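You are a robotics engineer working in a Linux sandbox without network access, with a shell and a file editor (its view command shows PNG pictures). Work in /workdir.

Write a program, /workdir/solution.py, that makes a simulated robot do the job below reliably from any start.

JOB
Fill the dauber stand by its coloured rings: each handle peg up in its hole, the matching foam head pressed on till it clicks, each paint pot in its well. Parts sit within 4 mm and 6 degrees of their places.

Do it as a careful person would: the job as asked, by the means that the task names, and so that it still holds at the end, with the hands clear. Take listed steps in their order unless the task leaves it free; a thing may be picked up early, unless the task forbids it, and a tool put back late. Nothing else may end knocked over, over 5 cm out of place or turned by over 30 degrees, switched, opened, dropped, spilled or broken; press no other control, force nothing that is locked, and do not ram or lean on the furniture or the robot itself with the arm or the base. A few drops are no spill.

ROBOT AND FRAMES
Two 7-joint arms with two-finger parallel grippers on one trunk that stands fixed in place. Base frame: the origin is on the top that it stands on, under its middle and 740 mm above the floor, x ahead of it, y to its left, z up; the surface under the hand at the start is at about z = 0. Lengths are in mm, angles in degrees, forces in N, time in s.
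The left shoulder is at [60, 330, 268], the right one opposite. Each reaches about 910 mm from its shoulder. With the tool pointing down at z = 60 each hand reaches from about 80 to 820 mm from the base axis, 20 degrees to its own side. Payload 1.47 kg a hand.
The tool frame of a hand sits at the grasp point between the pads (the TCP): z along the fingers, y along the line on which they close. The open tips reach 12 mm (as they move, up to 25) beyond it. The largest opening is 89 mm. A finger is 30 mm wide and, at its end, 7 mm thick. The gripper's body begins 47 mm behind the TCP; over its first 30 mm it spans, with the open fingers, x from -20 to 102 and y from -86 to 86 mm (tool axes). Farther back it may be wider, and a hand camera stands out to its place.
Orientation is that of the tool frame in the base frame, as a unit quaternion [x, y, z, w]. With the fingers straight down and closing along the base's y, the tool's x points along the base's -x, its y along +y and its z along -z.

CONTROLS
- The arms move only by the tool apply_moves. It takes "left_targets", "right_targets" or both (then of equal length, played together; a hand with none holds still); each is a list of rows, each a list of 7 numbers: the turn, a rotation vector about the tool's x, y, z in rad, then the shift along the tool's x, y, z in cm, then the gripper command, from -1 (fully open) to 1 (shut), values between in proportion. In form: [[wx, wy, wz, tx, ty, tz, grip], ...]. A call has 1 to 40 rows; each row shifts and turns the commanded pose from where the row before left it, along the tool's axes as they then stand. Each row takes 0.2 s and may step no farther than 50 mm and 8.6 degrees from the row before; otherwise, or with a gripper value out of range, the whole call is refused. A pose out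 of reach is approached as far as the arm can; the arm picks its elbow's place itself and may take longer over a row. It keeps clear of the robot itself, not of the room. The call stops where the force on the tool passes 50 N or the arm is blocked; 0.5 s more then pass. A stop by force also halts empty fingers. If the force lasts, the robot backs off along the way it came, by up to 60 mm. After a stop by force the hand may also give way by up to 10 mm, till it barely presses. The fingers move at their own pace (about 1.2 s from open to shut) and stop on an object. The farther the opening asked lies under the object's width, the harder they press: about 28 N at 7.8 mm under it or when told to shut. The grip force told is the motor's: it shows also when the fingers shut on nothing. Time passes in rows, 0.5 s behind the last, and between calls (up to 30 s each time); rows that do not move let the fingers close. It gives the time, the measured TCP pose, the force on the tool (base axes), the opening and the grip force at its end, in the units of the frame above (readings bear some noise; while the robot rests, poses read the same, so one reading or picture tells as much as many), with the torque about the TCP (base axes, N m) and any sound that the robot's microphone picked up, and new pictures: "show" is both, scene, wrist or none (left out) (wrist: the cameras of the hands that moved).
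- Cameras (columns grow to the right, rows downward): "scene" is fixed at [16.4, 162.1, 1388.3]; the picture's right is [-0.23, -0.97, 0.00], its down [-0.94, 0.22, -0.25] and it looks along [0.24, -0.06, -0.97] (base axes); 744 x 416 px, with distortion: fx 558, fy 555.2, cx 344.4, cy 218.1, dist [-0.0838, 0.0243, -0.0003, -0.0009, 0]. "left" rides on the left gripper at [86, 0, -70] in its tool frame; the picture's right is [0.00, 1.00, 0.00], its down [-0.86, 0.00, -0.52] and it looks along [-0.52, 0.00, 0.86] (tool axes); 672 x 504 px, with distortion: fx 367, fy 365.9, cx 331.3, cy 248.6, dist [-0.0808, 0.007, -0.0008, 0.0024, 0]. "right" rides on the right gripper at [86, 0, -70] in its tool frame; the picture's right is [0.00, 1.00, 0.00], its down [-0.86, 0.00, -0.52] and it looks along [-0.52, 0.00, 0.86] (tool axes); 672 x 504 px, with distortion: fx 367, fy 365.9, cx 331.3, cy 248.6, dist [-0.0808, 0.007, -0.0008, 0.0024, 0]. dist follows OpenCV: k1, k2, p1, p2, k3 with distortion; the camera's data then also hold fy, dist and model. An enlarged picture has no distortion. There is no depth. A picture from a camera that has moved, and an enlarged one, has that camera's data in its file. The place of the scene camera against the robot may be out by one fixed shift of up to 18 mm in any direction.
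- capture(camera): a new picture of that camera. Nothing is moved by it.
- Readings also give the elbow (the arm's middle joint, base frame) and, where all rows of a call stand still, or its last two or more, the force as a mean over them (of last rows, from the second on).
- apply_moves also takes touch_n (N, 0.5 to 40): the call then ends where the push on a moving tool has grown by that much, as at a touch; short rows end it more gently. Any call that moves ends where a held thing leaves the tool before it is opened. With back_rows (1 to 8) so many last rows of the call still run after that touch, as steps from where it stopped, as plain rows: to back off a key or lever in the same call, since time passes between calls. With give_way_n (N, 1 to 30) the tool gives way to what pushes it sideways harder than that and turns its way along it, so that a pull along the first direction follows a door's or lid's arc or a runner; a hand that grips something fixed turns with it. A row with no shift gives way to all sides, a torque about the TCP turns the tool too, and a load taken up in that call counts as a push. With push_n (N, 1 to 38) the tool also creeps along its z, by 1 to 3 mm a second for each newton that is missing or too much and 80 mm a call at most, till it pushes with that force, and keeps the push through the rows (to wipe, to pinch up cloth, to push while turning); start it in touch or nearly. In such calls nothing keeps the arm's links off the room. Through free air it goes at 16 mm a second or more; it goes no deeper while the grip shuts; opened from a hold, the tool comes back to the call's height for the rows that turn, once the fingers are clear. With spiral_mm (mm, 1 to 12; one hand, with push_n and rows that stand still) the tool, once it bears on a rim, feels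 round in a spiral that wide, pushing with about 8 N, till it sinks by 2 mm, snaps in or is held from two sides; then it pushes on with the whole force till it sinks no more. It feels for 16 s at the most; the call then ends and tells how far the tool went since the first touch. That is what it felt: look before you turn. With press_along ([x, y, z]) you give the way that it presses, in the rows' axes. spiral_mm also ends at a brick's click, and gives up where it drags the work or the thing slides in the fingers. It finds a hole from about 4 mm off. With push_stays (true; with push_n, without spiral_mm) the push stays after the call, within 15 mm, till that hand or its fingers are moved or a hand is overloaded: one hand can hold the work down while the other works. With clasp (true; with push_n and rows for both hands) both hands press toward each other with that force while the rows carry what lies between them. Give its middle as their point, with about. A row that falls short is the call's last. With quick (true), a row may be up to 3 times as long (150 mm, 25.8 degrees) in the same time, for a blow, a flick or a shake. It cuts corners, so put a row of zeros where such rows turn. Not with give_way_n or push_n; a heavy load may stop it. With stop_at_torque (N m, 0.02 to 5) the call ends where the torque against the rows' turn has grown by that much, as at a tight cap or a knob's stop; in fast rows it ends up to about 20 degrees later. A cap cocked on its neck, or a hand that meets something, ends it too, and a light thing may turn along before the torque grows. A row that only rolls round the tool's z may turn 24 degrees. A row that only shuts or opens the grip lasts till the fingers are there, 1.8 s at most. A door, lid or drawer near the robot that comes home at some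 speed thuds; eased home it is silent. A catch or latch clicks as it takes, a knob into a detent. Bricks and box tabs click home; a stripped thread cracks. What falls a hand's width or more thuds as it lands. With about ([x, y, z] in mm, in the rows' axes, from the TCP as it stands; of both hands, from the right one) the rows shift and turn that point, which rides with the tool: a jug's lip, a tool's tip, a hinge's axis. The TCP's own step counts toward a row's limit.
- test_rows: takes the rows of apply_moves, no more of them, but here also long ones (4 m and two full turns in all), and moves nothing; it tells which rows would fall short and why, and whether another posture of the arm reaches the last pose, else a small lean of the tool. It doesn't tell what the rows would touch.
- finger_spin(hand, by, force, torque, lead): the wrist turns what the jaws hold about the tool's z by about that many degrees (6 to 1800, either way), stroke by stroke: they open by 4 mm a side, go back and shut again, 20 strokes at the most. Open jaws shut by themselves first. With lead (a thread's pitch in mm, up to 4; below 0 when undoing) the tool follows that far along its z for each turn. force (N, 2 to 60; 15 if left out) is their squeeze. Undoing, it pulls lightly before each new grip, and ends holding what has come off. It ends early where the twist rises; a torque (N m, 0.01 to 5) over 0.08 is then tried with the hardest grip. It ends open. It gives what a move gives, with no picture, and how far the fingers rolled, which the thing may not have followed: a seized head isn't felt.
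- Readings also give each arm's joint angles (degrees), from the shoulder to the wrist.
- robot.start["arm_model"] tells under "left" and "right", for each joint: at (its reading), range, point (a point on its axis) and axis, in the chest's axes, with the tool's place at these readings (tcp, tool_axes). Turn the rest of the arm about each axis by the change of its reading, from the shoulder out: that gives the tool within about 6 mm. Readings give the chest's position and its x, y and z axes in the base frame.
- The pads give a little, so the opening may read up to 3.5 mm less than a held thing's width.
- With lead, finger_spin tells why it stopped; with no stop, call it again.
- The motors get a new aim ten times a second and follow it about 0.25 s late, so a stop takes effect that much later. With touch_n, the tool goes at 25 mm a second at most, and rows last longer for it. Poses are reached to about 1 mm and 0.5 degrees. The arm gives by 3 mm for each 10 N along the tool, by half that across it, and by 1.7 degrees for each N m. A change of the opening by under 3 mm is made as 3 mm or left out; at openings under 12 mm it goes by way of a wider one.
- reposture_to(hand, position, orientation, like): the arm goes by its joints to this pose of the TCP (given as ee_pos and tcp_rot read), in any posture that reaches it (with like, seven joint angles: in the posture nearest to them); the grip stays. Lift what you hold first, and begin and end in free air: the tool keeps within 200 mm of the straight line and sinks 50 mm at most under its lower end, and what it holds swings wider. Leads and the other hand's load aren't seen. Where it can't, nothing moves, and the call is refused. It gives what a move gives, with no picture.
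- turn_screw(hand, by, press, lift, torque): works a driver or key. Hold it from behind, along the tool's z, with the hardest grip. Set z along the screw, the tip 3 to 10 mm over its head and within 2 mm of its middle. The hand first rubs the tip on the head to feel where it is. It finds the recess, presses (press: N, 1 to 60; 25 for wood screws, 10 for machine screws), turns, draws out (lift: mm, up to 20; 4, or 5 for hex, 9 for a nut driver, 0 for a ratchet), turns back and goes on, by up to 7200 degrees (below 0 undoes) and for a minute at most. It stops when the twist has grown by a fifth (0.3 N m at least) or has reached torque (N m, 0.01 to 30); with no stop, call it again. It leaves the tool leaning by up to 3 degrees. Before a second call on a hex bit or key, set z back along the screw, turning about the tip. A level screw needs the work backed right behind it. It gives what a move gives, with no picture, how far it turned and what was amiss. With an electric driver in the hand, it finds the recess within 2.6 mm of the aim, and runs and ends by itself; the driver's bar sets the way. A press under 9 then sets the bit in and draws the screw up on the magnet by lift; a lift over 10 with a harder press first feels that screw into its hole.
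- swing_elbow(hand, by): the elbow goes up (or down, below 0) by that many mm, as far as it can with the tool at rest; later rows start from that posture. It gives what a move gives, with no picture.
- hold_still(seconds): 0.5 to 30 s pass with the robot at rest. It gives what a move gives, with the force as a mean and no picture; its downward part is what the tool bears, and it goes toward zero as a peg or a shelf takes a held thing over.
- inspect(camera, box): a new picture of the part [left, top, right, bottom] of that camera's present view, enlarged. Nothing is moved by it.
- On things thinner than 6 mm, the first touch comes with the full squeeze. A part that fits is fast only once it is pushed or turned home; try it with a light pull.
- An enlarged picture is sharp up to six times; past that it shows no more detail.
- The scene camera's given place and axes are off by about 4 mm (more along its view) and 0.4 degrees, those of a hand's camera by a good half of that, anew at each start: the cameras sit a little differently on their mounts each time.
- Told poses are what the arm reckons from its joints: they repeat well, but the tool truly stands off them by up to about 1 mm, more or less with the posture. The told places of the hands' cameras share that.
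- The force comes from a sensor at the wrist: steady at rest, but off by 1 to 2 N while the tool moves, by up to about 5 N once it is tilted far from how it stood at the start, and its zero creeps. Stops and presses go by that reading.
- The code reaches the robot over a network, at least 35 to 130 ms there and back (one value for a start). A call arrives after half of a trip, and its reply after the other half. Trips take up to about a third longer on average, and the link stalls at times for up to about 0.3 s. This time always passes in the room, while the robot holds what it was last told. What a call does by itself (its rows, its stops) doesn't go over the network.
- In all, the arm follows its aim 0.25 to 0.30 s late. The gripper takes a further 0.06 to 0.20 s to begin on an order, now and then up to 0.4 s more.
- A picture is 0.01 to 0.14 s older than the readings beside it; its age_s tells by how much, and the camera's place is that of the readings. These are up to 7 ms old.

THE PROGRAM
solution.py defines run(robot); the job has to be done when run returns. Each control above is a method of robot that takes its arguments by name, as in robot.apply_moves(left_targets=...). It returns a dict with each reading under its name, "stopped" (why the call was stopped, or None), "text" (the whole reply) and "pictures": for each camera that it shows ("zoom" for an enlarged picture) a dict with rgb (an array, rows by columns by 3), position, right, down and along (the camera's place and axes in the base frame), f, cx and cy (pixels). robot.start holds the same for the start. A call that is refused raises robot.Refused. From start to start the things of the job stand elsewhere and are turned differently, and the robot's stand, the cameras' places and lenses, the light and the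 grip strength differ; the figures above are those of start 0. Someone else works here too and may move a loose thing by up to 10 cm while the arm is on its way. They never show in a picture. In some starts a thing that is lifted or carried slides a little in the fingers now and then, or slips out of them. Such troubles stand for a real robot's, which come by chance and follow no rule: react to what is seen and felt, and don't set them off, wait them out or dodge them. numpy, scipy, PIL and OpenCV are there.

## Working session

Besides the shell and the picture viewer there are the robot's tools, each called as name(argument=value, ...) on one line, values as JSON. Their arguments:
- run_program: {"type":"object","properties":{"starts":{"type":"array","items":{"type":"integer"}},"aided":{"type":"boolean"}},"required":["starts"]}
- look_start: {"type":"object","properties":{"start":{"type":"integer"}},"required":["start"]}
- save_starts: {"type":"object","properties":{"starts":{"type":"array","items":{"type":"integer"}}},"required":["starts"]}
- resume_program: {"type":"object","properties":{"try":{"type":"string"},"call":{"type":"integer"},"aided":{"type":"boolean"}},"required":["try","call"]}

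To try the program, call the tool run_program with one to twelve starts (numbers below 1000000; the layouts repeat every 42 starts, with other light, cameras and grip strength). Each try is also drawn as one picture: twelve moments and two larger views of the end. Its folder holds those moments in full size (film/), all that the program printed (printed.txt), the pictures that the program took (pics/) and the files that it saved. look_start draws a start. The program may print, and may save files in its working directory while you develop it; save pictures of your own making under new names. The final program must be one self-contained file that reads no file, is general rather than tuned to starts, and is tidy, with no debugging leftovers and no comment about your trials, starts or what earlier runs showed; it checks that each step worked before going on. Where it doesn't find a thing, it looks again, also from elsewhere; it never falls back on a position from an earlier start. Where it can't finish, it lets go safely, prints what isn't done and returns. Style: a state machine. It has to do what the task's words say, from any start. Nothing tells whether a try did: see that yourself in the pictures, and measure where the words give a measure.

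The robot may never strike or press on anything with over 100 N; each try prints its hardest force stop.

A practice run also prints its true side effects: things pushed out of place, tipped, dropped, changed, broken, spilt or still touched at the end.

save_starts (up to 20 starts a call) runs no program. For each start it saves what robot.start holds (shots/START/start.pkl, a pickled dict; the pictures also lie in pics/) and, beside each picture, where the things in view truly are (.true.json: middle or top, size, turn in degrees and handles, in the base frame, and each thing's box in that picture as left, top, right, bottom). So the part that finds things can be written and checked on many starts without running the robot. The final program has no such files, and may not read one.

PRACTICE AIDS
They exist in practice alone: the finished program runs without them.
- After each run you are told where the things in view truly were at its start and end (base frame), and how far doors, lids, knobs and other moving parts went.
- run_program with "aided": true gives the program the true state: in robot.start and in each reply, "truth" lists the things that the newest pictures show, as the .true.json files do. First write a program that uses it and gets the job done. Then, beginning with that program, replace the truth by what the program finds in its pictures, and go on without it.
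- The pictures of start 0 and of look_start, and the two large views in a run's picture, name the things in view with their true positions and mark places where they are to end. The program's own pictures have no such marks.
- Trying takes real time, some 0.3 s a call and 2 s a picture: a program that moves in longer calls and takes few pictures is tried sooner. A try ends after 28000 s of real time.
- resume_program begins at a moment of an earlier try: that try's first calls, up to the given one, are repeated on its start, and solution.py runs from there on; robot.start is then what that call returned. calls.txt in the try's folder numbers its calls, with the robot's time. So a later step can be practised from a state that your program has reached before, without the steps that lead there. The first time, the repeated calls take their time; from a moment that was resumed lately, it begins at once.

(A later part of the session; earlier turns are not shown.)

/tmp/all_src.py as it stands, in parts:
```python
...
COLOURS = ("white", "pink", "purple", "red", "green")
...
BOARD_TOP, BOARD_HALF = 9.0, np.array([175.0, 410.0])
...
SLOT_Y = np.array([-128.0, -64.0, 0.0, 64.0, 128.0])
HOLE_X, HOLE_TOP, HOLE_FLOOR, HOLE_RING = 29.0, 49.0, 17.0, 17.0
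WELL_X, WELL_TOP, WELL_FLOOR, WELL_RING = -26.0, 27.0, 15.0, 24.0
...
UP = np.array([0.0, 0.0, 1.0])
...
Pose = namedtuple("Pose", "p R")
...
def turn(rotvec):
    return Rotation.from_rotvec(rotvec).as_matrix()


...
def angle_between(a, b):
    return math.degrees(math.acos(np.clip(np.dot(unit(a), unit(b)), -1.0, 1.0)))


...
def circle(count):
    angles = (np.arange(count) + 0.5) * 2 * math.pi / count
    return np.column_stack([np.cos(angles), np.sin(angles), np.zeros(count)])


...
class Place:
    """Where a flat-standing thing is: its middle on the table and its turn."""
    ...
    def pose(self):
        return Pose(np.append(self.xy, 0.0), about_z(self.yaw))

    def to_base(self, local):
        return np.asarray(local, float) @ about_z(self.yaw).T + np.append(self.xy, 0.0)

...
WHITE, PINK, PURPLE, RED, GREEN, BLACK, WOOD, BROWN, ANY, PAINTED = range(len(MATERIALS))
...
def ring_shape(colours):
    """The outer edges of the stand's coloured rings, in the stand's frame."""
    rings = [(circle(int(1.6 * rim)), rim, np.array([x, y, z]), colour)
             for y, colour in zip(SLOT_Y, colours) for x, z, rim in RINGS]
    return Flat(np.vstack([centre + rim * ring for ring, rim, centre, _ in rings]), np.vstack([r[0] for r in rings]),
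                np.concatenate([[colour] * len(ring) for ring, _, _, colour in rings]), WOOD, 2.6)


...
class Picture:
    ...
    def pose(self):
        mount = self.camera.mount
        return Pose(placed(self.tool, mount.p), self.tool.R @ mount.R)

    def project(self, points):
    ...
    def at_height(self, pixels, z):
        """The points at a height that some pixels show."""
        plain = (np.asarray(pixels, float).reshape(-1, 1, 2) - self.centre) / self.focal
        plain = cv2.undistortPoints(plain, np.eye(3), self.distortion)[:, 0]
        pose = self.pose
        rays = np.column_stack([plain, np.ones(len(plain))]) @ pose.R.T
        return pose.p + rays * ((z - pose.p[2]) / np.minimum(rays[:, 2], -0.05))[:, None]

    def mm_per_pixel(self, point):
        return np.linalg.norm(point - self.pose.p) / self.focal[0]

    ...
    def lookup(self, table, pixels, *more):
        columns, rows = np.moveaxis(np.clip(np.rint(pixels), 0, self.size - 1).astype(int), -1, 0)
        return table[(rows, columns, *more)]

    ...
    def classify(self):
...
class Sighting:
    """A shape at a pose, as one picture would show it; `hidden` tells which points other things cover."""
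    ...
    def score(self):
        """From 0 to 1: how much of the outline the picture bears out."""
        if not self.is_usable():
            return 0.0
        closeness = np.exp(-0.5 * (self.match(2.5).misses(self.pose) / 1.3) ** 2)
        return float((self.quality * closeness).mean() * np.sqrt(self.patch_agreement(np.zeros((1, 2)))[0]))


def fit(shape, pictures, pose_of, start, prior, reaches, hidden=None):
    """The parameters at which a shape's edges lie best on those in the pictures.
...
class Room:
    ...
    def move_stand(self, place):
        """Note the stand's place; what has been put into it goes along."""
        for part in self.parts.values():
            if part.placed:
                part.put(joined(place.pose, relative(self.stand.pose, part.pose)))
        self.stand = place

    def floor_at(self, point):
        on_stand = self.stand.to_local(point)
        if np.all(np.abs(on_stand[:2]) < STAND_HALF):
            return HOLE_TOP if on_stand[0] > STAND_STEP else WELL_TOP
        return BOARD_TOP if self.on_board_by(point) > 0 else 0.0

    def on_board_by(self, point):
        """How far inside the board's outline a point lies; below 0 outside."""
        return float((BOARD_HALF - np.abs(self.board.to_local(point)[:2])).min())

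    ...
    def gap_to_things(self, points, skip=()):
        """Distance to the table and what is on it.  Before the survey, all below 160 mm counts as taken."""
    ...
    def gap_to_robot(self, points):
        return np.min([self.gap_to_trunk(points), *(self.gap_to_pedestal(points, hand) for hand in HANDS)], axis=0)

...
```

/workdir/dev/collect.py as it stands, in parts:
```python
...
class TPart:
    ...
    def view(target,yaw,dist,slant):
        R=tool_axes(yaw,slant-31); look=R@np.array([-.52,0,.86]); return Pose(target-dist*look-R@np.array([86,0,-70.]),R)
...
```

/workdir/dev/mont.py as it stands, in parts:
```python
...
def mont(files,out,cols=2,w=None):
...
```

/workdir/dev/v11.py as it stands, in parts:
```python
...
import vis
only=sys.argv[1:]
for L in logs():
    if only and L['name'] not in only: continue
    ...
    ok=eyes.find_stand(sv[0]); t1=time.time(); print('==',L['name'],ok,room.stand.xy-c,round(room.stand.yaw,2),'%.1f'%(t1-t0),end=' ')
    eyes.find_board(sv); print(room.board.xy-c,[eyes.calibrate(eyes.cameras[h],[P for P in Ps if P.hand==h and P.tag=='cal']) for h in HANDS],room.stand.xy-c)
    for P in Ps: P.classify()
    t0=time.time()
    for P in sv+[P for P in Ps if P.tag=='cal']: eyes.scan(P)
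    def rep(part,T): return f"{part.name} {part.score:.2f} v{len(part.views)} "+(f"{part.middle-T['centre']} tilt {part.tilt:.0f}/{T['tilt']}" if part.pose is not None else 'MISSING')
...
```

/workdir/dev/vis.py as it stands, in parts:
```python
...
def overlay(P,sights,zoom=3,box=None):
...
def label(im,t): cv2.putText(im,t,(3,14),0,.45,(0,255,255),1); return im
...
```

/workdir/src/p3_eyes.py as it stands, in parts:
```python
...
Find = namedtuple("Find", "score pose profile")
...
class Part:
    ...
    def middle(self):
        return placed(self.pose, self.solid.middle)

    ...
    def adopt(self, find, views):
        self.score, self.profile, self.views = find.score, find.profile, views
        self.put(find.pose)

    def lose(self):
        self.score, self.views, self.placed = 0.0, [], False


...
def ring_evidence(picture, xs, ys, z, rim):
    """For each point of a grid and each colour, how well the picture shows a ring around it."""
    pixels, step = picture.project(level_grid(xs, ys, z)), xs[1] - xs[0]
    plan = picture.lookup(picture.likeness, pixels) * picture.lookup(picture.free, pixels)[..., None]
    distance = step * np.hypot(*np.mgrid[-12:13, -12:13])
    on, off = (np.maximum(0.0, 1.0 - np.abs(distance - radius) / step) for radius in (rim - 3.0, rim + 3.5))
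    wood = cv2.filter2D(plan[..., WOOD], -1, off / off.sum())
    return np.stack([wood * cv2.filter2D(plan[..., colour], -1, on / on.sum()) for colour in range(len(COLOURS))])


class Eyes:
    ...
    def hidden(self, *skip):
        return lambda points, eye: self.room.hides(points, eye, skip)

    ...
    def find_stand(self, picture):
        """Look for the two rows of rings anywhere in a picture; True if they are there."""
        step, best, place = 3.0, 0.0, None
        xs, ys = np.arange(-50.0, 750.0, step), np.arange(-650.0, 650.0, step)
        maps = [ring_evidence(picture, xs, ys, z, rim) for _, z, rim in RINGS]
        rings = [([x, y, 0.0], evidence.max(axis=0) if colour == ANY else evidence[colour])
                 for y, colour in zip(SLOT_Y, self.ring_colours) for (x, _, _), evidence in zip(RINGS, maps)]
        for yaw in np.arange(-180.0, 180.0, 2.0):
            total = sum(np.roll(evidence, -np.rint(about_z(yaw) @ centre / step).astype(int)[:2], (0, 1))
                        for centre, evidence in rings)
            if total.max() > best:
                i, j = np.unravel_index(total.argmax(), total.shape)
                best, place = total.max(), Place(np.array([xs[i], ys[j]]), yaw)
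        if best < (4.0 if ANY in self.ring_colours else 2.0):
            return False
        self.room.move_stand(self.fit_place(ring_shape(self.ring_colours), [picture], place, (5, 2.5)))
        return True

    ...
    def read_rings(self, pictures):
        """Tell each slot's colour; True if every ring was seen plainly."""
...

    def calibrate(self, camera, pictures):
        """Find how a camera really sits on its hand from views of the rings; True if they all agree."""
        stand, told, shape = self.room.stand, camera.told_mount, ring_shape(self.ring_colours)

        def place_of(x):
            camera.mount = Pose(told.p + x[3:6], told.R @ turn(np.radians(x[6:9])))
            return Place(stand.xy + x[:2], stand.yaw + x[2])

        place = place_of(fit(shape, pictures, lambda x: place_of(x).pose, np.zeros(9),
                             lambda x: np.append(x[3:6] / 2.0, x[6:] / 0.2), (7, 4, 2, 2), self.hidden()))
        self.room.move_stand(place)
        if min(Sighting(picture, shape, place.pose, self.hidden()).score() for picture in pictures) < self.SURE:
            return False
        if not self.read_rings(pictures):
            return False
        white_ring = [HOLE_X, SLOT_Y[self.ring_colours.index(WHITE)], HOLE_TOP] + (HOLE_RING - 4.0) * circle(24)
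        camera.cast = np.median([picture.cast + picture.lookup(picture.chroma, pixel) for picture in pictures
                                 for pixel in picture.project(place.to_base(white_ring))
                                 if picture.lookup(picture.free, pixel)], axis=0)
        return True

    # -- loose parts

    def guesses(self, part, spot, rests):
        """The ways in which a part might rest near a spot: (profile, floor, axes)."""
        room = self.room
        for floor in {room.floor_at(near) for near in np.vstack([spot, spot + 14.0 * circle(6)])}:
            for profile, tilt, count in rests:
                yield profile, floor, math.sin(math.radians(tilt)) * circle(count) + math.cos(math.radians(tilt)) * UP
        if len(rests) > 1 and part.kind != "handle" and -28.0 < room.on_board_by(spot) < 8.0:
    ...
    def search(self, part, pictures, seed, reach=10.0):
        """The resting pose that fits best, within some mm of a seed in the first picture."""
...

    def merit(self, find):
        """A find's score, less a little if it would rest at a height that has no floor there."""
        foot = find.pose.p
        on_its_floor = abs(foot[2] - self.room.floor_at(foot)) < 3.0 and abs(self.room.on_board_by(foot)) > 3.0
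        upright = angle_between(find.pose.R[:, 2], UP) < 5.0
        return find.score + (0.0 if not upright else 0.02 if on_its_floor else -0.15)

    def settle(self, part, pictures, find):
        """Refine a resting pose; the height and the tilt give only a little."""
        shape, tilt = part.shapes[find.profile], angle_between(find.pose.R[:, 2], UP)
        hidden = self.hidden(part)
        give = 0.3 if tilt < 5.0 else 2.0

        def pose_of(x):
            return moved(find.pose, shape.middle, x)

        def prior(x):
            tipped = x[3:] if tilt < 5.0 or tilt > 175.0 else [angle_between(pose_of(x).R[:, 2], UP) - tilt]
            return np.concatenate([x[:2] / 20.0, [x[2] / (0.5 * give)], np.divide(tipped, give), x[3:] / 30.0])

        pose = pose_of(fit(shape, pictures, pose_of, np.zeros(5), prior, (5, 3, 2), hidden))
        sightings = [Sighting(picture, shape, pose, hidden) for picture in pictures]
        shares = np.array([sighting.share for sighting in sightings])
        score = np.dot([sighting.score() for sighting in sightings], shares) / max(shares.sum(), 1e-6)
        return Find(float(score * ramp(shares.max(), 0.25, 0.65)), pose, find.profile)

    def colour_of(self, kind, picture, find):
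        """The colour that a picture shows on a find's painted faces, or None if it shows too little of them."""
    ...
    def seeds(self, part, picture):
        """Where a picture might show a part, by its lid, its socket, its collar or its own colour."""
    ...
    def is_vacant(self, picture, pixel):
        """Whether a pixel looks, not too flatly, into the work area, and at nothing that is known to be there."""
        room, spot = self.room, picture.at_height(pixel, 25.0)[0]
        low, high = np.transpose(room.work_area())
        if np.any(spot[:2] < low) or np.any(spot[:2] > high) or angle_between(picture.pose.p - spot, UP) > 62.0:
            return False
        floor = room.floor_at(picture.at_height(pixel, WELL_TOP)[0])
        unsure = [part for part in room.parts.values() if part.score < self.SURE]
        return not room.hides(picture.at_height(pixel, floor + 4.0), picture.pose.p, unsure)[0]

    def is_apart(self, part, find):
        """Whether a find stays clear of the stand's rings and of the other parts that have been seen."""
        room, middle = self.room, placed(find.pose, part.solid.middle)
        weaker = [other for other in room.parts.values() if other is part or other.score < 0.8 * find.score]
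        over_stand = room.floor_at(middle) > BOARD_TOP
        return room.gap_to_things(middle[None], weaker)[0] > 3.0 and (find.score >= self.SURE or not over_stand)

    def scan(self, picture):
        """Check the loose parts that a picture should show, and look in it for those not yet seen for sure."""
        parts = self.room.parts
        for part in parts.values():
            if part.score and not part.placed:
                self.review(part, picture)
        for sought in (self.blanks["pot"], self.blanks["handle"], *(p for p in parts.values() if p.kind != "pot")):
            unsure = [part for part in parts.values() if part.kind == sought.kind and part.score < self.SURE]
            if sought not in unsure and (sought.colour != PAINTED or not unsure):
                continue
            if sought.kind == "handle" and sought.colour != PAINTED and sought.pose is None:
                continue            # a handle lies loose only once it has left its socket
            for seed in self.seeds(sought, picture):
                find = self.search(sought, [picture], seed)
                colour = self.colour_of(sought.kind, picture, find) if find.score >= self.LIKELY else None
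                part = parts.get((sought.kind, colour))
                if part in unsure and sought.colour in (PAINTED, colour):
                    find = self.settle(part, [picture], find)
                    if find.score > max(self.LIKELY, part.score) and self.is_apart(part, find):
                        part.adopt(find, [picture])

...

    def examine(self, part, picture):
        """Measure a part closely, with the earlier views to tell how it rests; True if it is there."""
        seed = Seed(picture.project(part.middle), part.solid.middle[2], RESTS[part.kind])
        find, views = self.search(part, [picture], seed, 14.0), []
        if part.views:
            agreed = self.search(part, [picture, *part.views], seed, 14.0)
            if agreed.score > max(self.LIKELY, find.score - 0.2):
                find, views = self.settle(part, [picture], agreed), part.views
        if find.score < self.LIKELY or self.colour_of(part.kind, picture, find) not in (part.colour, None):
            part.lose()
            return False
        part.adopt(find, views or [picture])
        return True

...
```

```bash
cd /workdir; python - <<'E'
p='src/p3_eyes.py'; s=open(p).read()
a=s.index("    def scan(self"); b=s.index("    def examine(")
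s=s[:a]+'''    def scan(self, pictures):
        """Look in some pictures, taken one after the other, for the parts that have not been seen for sure."""
        parts = self.room.parts
        strays = [part for part in parts.values() if part.kind == "handle" and part.pose is not None]
        heads = [parts["head", colour] for colour in (GREEN, RED, PURPLE, PINK, WHITE)]
        for sought in (self.blanks["pot"], self.blanks["handle"], *strays, *heads):
            for picture in pictures:
                unsure = [part for part in parts.values() if part.kind == sought.kind and part.score < self.SURE
                          and sought.colour in (PAINTED, part.colour)]
                for seed in self.seeds(sought, picture) if unsure else ():
                    find = self.search(sought, [picture], seed)
                    colour = self.colour_of(sought.kind, picture, find) if find.score >= self.LIKELY else None
                    part = parts.get((sought.kind, colour))
                    if part in unsure:
                        views = self.views_of(part, find, picture, pictures)
                        find = self.search(part, views, seed)
                        if find.score > max(self.LIKELY, part.score) and self.is_apart(part, find):
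                            part.adopt(find, views)

    def shows(self, picture, part, find):
        """Whether a picture has a free and near enough view of a find."""
        sighting = Sighting(picture, part.shapes[find.profile], find.pose, self.hidden(part))
        return sighting.share > 0.8 and picture.mm_per_pixel(find.pose.p) < 1.4

    def views_of(self, part, find, first, pictures):
        """The first picture and up to two more that show a find from other sides."""
        views = [first]
        for picture in sorted(pictures, key=lambda picture: picture.mm_per_pixel(find.pose.p)):
            apart = min(angle_between(view.pose.p - find.pose.p, picture.pose.p - find.pose.p) for view in views)
            if len(views) < 3 and apart > 12.0 and self.shows(picture, part, find):
                views.append(picture)
        return views

    def review(self, picture):
        """Give up the loose parts that a new picture plainly doesn't show where they were, and look for them."""
        for part in self.room.parts.values():
            find = Find(part.score, part.pose, part.profile)
            if part.score and not part.placed and self.shows(picture, part, find):
                if Sighting(picture, part.shapes[part.profile], part.pose, self.hidden(part)).score() < self.LIKELY:
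                    if self.settle(part, [picture], find).score < self.GONE:
                        part.lose()
        self.scan([picture])

'''+s[b:]
s=s.replace('''    plan = picture.lookup(picture.likeness, pixels) * picture.lookup(picture.free, pixels)[..., None]
''','''    plan = picture.lookup(picture.likeness, pixels)
''')
s=s.replace('''    return np.stack([wood * cv2.filter2D(plan[..., colour], -1, on / on.sum()) for colour in range(len(COLOURS))])''','''    rings = np.stack([cv2.filter2D(plan[..., colour], -1, on / on.sum()) for colour in range(len(COLOURS))])
    return (wood * rings - 0.25) * picture.lookup(picture.free, pixels)''')
s=s.replace("if best < (4.0 if ANY in self.ring_colours else 2.0):","if best < 1.5:")
open(p,'w').write(s)
p='dev/v11.py'; s=open(p).read()
s=s.replace("    for P in sv+[P for P in Ps if P.tag=='cal']: eyes.scan(P)","    eyes.scan(sv+[P for P in Ps if P.tag=='cal'])").replace("eyes.scan(P)","eyes.review(P)")
s=s.replace("    for P in Ps:\n        if P.tag in","    wh=room.parts['head',0]\n    if wh.views: ims+=[label(overlay(P,[Sighting(P,wh.solid,wh.pose)]),L['name']+' %.2f'%wh.score) for P in wh.views]\n    for P in Ps:\n        if P.tag in").replace("only=sys","ims=[]\nonly=sys")+"mont(ims,'/workdir/pics/a.png',7,200)\n"
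s=s.replace("print(room.board.xy-c,","print(room.board.xy-c,").replace("    for P in Ps: P.classify()","    print([round(Sighting(P,ring_shape(eyes.ring_colours),room.stand.pose,eyes.hidden()).score(),2) for P in Ps if P.tag=='cal'])\n    for P in Ps: P.classify()")
open(p,'w').write(s)
E
cd dev; (python v11.py 1 6 10 19 > /tmp/o1 &  python v11.py 22 34 7 8 > /tmp/o2; wait; cat /tmp/o1 /tmp/o2) | grep -v 'ex True.*\[\]$'
```

```text
== 1 True [-0.92 -0.19] -0.05 2.1 [60.94  1.2 ] [True, True] [0.26 0.24]
[0.71, 0.81, 0.79, 0.91, 0.93, 0.94]
 scan 18.4
    white pot 0.84 v1 [ 0.75 -0.63 -0.27] tilt 89/90 [331.0, -270.0, 17.0]
    white head 0.66 v1 [ -58.06 -109.51   -0.69] tilt 88/0 [126.0, -177.0, 21.0]
  ex False white head 0.00 v0 [ -58.06 -109.51   -0.69] tilt 88/0 1.0 3.5 [('white head', 0.53)]
== 10 True [-1.41 -0.48] 0.3 1.0 [61.42 -1.72] [True, True] [0.06 0.55]
[0.73, 0.72, 0.77, 0.91, 0.93, 0.94]
 scan 15.9
    red head 0.82 v3 [ 0.35 -0.37  0.76] tilt 166/167 [131.0, -213.0, 21.0]
== 19 True [ 0.83 -3.22] 0.17 1.3 [61.15  0.44] [True, True] [1.1  0.09]
[0.67, 0.76, 0.84, 0.82, 0.88, 0.91]
 scan 58.6
    white pot 0.82 v1 [ 1.63 -0.3  -0.16] tilt 91/90 [406.0, -477.0, 17.0]
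    red pot 0.00 v0 MISSING [394.0, 318.0, 32.0]
    white head 0.59 v1 [-145.14  696.45   -8.75] tilt 0/0 [211.0, -410.0, 30.0]
    red head 0.87 v3 [ 1.16 -0.61 -0.86] tilt 18/19 [188.0, -245.0, 26.0]
  ex True pink handle 0.73 v2 [ 0.29  0.28 -0.17] tilt 0/0 1.1 5.2 [('white head', 0.0), ('red pot', 0.72)]
  ex False white head 0.00 v0 [-145.14  696.45   -8.75] tilt 0/0 0.1 4.2 [('white head', 0.56)]
== 6 True [-0.46 -1.37] 0.02 1.5 [58.93 -1.66] [True, False] [-0.12  0.89]
[0.76, 0.82, 0.83, 0.55, 0.68, 0.75]
 scan 45.7
    red handle 0.53 v1 [0.4  0.84 0.  ] tilt 0/0 [255.0, 350.0, 57.0]
    red pot 0.85 v1 [ 1.21  0.59 -0.28] tilt 89/90 [332.0, 432.0, 17.0]
    white head 0.61 v1 [-146.37  751.46    1.25] tilt 0/88 [213.0, -465.0, 20.0]
    pink head 0.00 v0 MISSING [330.0, -329.0, 30.0]
  ex True pink handle 0.72 v3 [-0.15 -0.07  0.07] tilt 0/0 1.2 3.9 [('red handle', 0.8)]
  ex False white head 0.00 v0 [-146.37  751.46    1.25] tilt 0/88 0.1 5.0 [('white head', 0.85)]
  ex True purple pot 0.77 v3 [ 0.27  0.81 -0.68] tilt 0/0 0.6 0.6 [('pink head', 0.53)]
== 22 True [ 2.71 -1.52] 0.12 2.1 [61.7  -5.51] [True, True] [ 0.02 -0.02]
[0.71, 0.8, 0.79, 0.86, 0.9, 0.91]
 scan 18.5
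    white pot 0.80 v1 [-0.64 -0.78 -0.14] tilt 91/90 [357.0, -472.0, 17.0]
    purple head 0.93 v1 [-6.22 -2.85 -8.75] tilt 0/0 [207.0, -333.0, 30.0]
    red head 0.83 v3 [-0.57 -0.64  0.25] tilt 170/167 [125.0, -191.0, 21.0]
  ex True red head 0.82 v3 [-0.53 -0.49 -0.65] tilt 170/167 0.7 0.1 [('purple head', 0.0)]
  ex True white head 0.68 v1 [0.18 0.85 0.15] tilt 0/0 1.0 1.7 [('purple head', 0.7)]
== 34 True [-1.66  0.25] 0.22 1.4 [62.55  2.39] [True, True] [-0.22 -0.09]
[0.86, 0.83, 0.85, 0.91, 0.93, 0.94]
 scan 66.3
    white pot 0.50 v1 [ 3.16  3.64 -0.56] tilt 179/0 [337.0, -390.0, 32.0]
    purple handle 0.62 v1 [ 0.24 -0.37  0.  ] tilt 0/0 [337.0, 274.0, 57.0]
    red pot 0.00 v0 MISSING [385.0, 300.0, 32.0]
    white head 0.61 v1 [-105.82  707.72    1.25] tilt 0/88 [171.0, -424.0, 20.0]
  ex False red pot 0.00 v0 MISSING 0.0 2.6 [('red pot', 0.73)]
  ex True pink handle 0.70 v2 [ 0.3  -0.15  0.01] tilt 0/0 0.6 5.3 [('white head', 0.0)]
  ex False white head 0.00 v0 [-105.82  707.72    1.25] tilt 0/88 0.1 2.7 []
  ex False white head 0.00 v0 [-105.82  707.72    1.25] tilt 0/88 0.0 1.1 [('white head', 0.73)]
== 7 True [-0.54  0.81] -0.01 0.8 [61.92  3.51] [True, True] [0.22 0.03]
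[0.67, 0.66, 0.7, 0.9, 0.93, 0.93]
 scan 14.8
    purple handle 0.60 v1 [-0.45 -1.    0.  ] tilt 0/0 [337.0, 274.0, 57.0]
    white head 0.66 v1 [-163.75  134.5    -9.66] tilt 88/0 [232.0, -419.0, 30.0]
    red head 0.74 v3 [-0.65  0.51  0.25] tilt 90/88 [176.0, -169.0, 20.0]
  ex False white head 0.00 v0 [-163.75  134.5    -9.66] tilt 88/0 0.1 3.3 [('white head', 0.66)]
== 8 True [0.41 0.35] 0.17 1.1 [63.95  0.22] [True, True] [0.22 0.2 ]
[0.84, 0.87, 0.88, 0.9, 0.92, 0.93]
 scan 45.3
    white pot 0.46 v1 [ 4.22  2.46 -0.67] tilt 179/0 [304.0, -342.0, 32.0]
    purple handle 0.00 v0 MISSING [287.0, 324.0, 57.0]
    red handle 0.00 v0 MISSING [205.0, 400.0, 57.0]
    white head 0.63 v1 [ 66.9  465.99  -0.67] tilt 88/0 [3.0, -180.0, 21.0]
    red head 0.74 v3 [ 0.86 -0.68 -1.3 ] tilt 15/0 [157.0, -126.0, 30.0]
  ex False white head 0.00 v0 [ 66.9  465.99  -0.67] tilt 88/0 0.1 3.0 [('white head', 0.65), ('white pot', 0.0)]
```

View /workdir/pics/a.png

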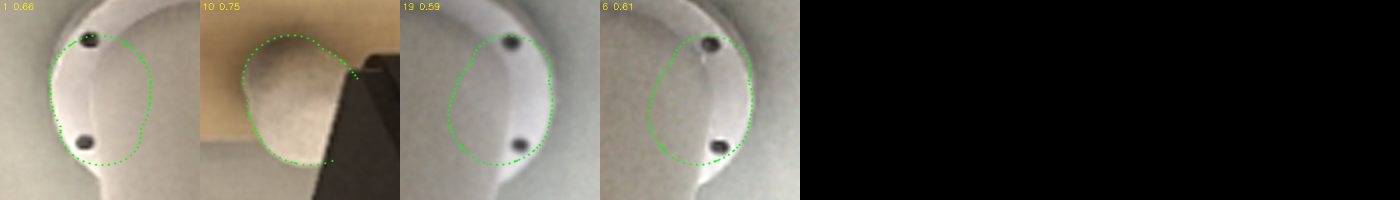

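```bash
cd /workdir; python - <<'E'
p='src/p3_eyes.py'; s=open(p).read()
a=s.index("    def calibrate(self"); b=s.index("    # -- loose parts")
s=s[:a]+'''    def calibrate(self, camera, pictures):
        """Find how a camera sits on its hand and renders white, from views of the rings; True if they agree."""
        stand, told, shape = self.room.stand, camera.told_mount, ring_shape([ANY] * len(SLOT_Y))

        def place_of(x):
            camera.mount = Pose(told.p + x[3:6], told.R @ turn(np.radians(x[6:9])))
            return Place(stand.xy + x[:2], stand.yaw + x[2])

        place = place_of(fit(shape, pictures, lambda x: place_of(x).pose, np.zeros(9),
                             lambda x: np.append(x[3:6] / 2.0, x[6:] / 0.2), (7, 4, 2, 2), self.hidden()))
        self.room.move_stand(place)
        if not self.read_rings(pictures):
            return False
        white_ring = [HOLE_X, SLOT_Y[self.ring_colours.index(WHITE)], HOLE_TOP] + (HOLE_RING - 4.0) * circle(24)
        camera.cast = np.median([picture.cast + picture.lookup(picture.chroma, pixel) for picture in pictures
                                 for pixel in picture.project(place.to_base(white_ring))
                                 if picture.lookup(picture.free, pixel)], axis=0)
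        for picture in pictures:
            picture.classify()
        shape = ring_shape(self.ring_colours)
        return all(Sighting(picture, shape, place.pose, self.hidden()).score() > self.SURE for picture in pictures)

'''+s[b:]
a=s.index("    def merit(self"); b=s.index("    def settle(")
s=s[:a]+'''    def merit(self, find):
        """A find's score, weighed by whether the board's edge allows it to stand so."""
        foot, tilt = find.pose.p, angle_between(find.pose.R[:, 2], UP)
        inside = self.room.on_board_by(foot)
        if tilt < 5.0:
            return find.score + (0.03 if (inside > -3.0 if foot[2] > BOARD_TOP / 2 else inside < -13.0) else -0.15)
        return find.score - (0.15 if tilt < 45.0 and not -18.0 < inside < 6.0 else 0.0)

'''+s[b:]
s=s.replace('''        over_stand = room.floor_at(middle) > BOARD_TOP
        return room.gap_to_things(middle[None], weaker)[0] > 3.0 and (find.score >= self.SURE or not over_stand)''','''        if room.gap_to_robot(middle * [1.0, 1.0, 0.0]) < 10.0 or room.gap_to_things(middle[None], weaker)[0] < 3.0:
            return False
        return find.score >= self.SURE or room.floor_at(middle) <= BOARD_TOP''')
s=s.replace('''"""Whether a find stays clear of the stand's rings and of the other parts that have been seen."""''','''"""Whether a find is no piece of the robot, of the stand or of another part that has been seen."""''')
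s=s.replace('''        floor = room.floor_at(picture.at_height(pixel, WELL_TOP)[0])
        unsure''','''        if room.gap_to_robot(picture.at_height(pixel, 12.0)[0]) < 3.0:
            return False
        floor = room.floor_at(picture.at_height(pixel, WELL_TOP)[0])
        unsure''')
open(p,'w').write(s)
E
cd dev; (python v11.py 1 6 10 19 > /tmp/o1 &  python v11.py 22 34 7 8 > /tmp/o2; wait; cat /tmp/o1 /tmp/o2) | grep -v 'ex True.*\[\]$'
```

```text
== 1 True [-0.92 -0.19] -0.05 2.7 [60.94  1.2 ] [True, True] [0.26 0.24]
[0.71, 0.81, 0.79, 0.91, 0.93, 0.94]
 scan 30.9
    white pot 0.84 v1 [ 0.75 -0.62 -0.27] tilt 89/90 [331.0, -270.0, 17.0]
    white head 0.58 v1 [-188.2   716.38    1.25] tilt 167/0 [126.0, -177.0, 21.0]
  ex False white head 0.00 v0 [-188.2   716.38    1.25] tilt 167/0 0.1 2.6 [('white head', 0.53)]
== 10 True [-1.41 -0.48] 0.3 1.9 [61.42 -1.72] [True, True] [0.06 0.55]
[0.73, 0.72, 0.77, 0.91, 0.93, 0.94]
 scan 13.4
    red head 0.82 v3 [ 0.35 -0.37  0.75] tilt 166/167 [131.0, -213.0, 21.0]
== 19 True [ 0.83 -3.22] 0.17 2.4 [61.15  0.44] [True, True] [1.1  0.09]
[0.75, 0.82, 0.85, 0.9, 0.91, 0.92]
 scan 64.7
    white pot 0.82 v1 [ 1.62 -0.31 -0.16] tilt 91/90 [406.0, -477.0, 17.0]
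    red pot 0.00 v0 MISSING [394.0, 318.0, 32.0]
    white head 0.48 v1 [209.08 -36.26  -7.9 ] tilt 169/0 [211.0, -410.0, 30.0]
    red head 0.87 v3 [ 1.16 -0.61 -0.85] tilt 19/19 [188.0, -245.0, 26.0]
  ex True pink handle 0.73 v2 [ 0.29  0.28 -0.17] tilt 0/0 1.4 5.7 [('red pot', 0.72)]
  ex True white pot 0.89 v1 [ 1.59 -0.91 -0.08] tilt 92/90 0.7 2.4 [('white head', 0.0)]
  ex False white head 0.00 v0 [209.08 -36.26  -7.9 ] tilt 169/0 0.1 3.7 [('white head', 0.56)]
== 6 True [-0.46 -1.37] 0.02 1.3 [58.93 -1.66] [True, True] [-0.12  0.91]
[0.8, 0.85, 0.83, 0.89, 0.92, 0.92]
 scan 39.5
    red handle 0.53 v1 [0.4  0.84 0.  ] tilt 0/0 [255.0, 350.0, 57.0]
    red pot 0.85 v1 [ 1.21  0.59 -0.28] tilt 89/90 [332.0, 432.0, 17.0]
    white head 0.00 v0 MISSING [213.0, -465.0, 20.0]
  ex True pink handle 0.72 v3 [-0.15 -0.07  0.07] tilt 0/0 1.5 3.2 [('red handle', 0.8)]
  ex False white head 0.00 v0 MISSING 0.0 5.8 [('white head', 0.85)]
== 22 True [ 2.71 -1.52] 0.12 2.8 [61.7  -5.51] [True, True] [ 0.02 -0.02]
[0.75, 0.82, 0.79, 0.89, 0.91, 0.91]
 scan 23.2
    white pot 0.80 v1 [-0.64 -0.78 -0.14] tilt 91/90 [357.0, -472.0, 17.0]
    red head 0.83 v3 [-0.58 -0.64  0.24] tilt 170/167 [125.0, -191.0, 21.0]
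== 34 True [-1.66  0.25] 0.22 1.7 [62.55  2.39] [True, True] [-0.22 -0.09]
[0.86, 0.83, 0.85, 0.91, 0.93, 0.94]
 scan 65.9
    white pot 0.50 v1 [ 3.17  3.63 -0.55] tilt 179/0 [337.0, -390.0, 32.0]
    purple handle 0.62 v1 [ 0.24 -0.37  0.  ] tilt 0/0 [337.0, 274.0, 57.0]
    red pot 0.00 v0 MISSING [385.0, 300.0, 32.0]
    white head 0.00 v0 MISSING [171.0, -424.0, 20.0]
  ex False red pot 0.00 v0 MISSING 0.0 3.5 [('red pot', 0.73)]
  ex False white head 0.00 v0 MISSING 0.0 5.0 []
  ex False white head 0.00 v0 MISSING 0.0 2.6 [('white head', 0.73)]
== 7 True [-0.54  0.81] -0.01 2.0 [61.92  3.51] [True, True] [0.22 0.03]
[0.67, 0.66, 0.7, 0.91, 0.93, 0.93]
 scan 40.9
    purple handle 0.60 v1 [-0.45 -1.    0.  ] tilt 0/0 [337.0, 274.0, 57.0]
    white head 0.00 v0 MISSING [232.0, -419.0, 30.0]
    red head 0.74 v3 [-0.65  0.51  0.24] tilt 90/88 [176.0, -169.0, 20.0]
  ex False white head 0.00 v0 MISSING 0.0 4.2 [('white head', 0.66)]
== 8 True [0.41 0.35] 0.17 1.1 [63.95  0.22] [True, True] [0.22 0.2 ]
[0.84, 0.87, 0.88, 0.9, 0.92, 0.93]
 scan 63.7
    white pot 0.46 v1 [ 4.23  2.47 -0.66] tilt 179/0 [304.0, -342.0, 32.0]
    purple handle 0.00 v0 MISSING [287.0, 324.0, 57.0]
    red handle 0.00 v0 MISSING [205.0, 400.0, 57.0]
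    white head 0.00 v0 MISSING [3.0, -180.0, 21.0]
  ex False white head 0.00 v0 MISSING 0.0 3.0 [('white head', 0.65), ('white pot', 0.0)]
```

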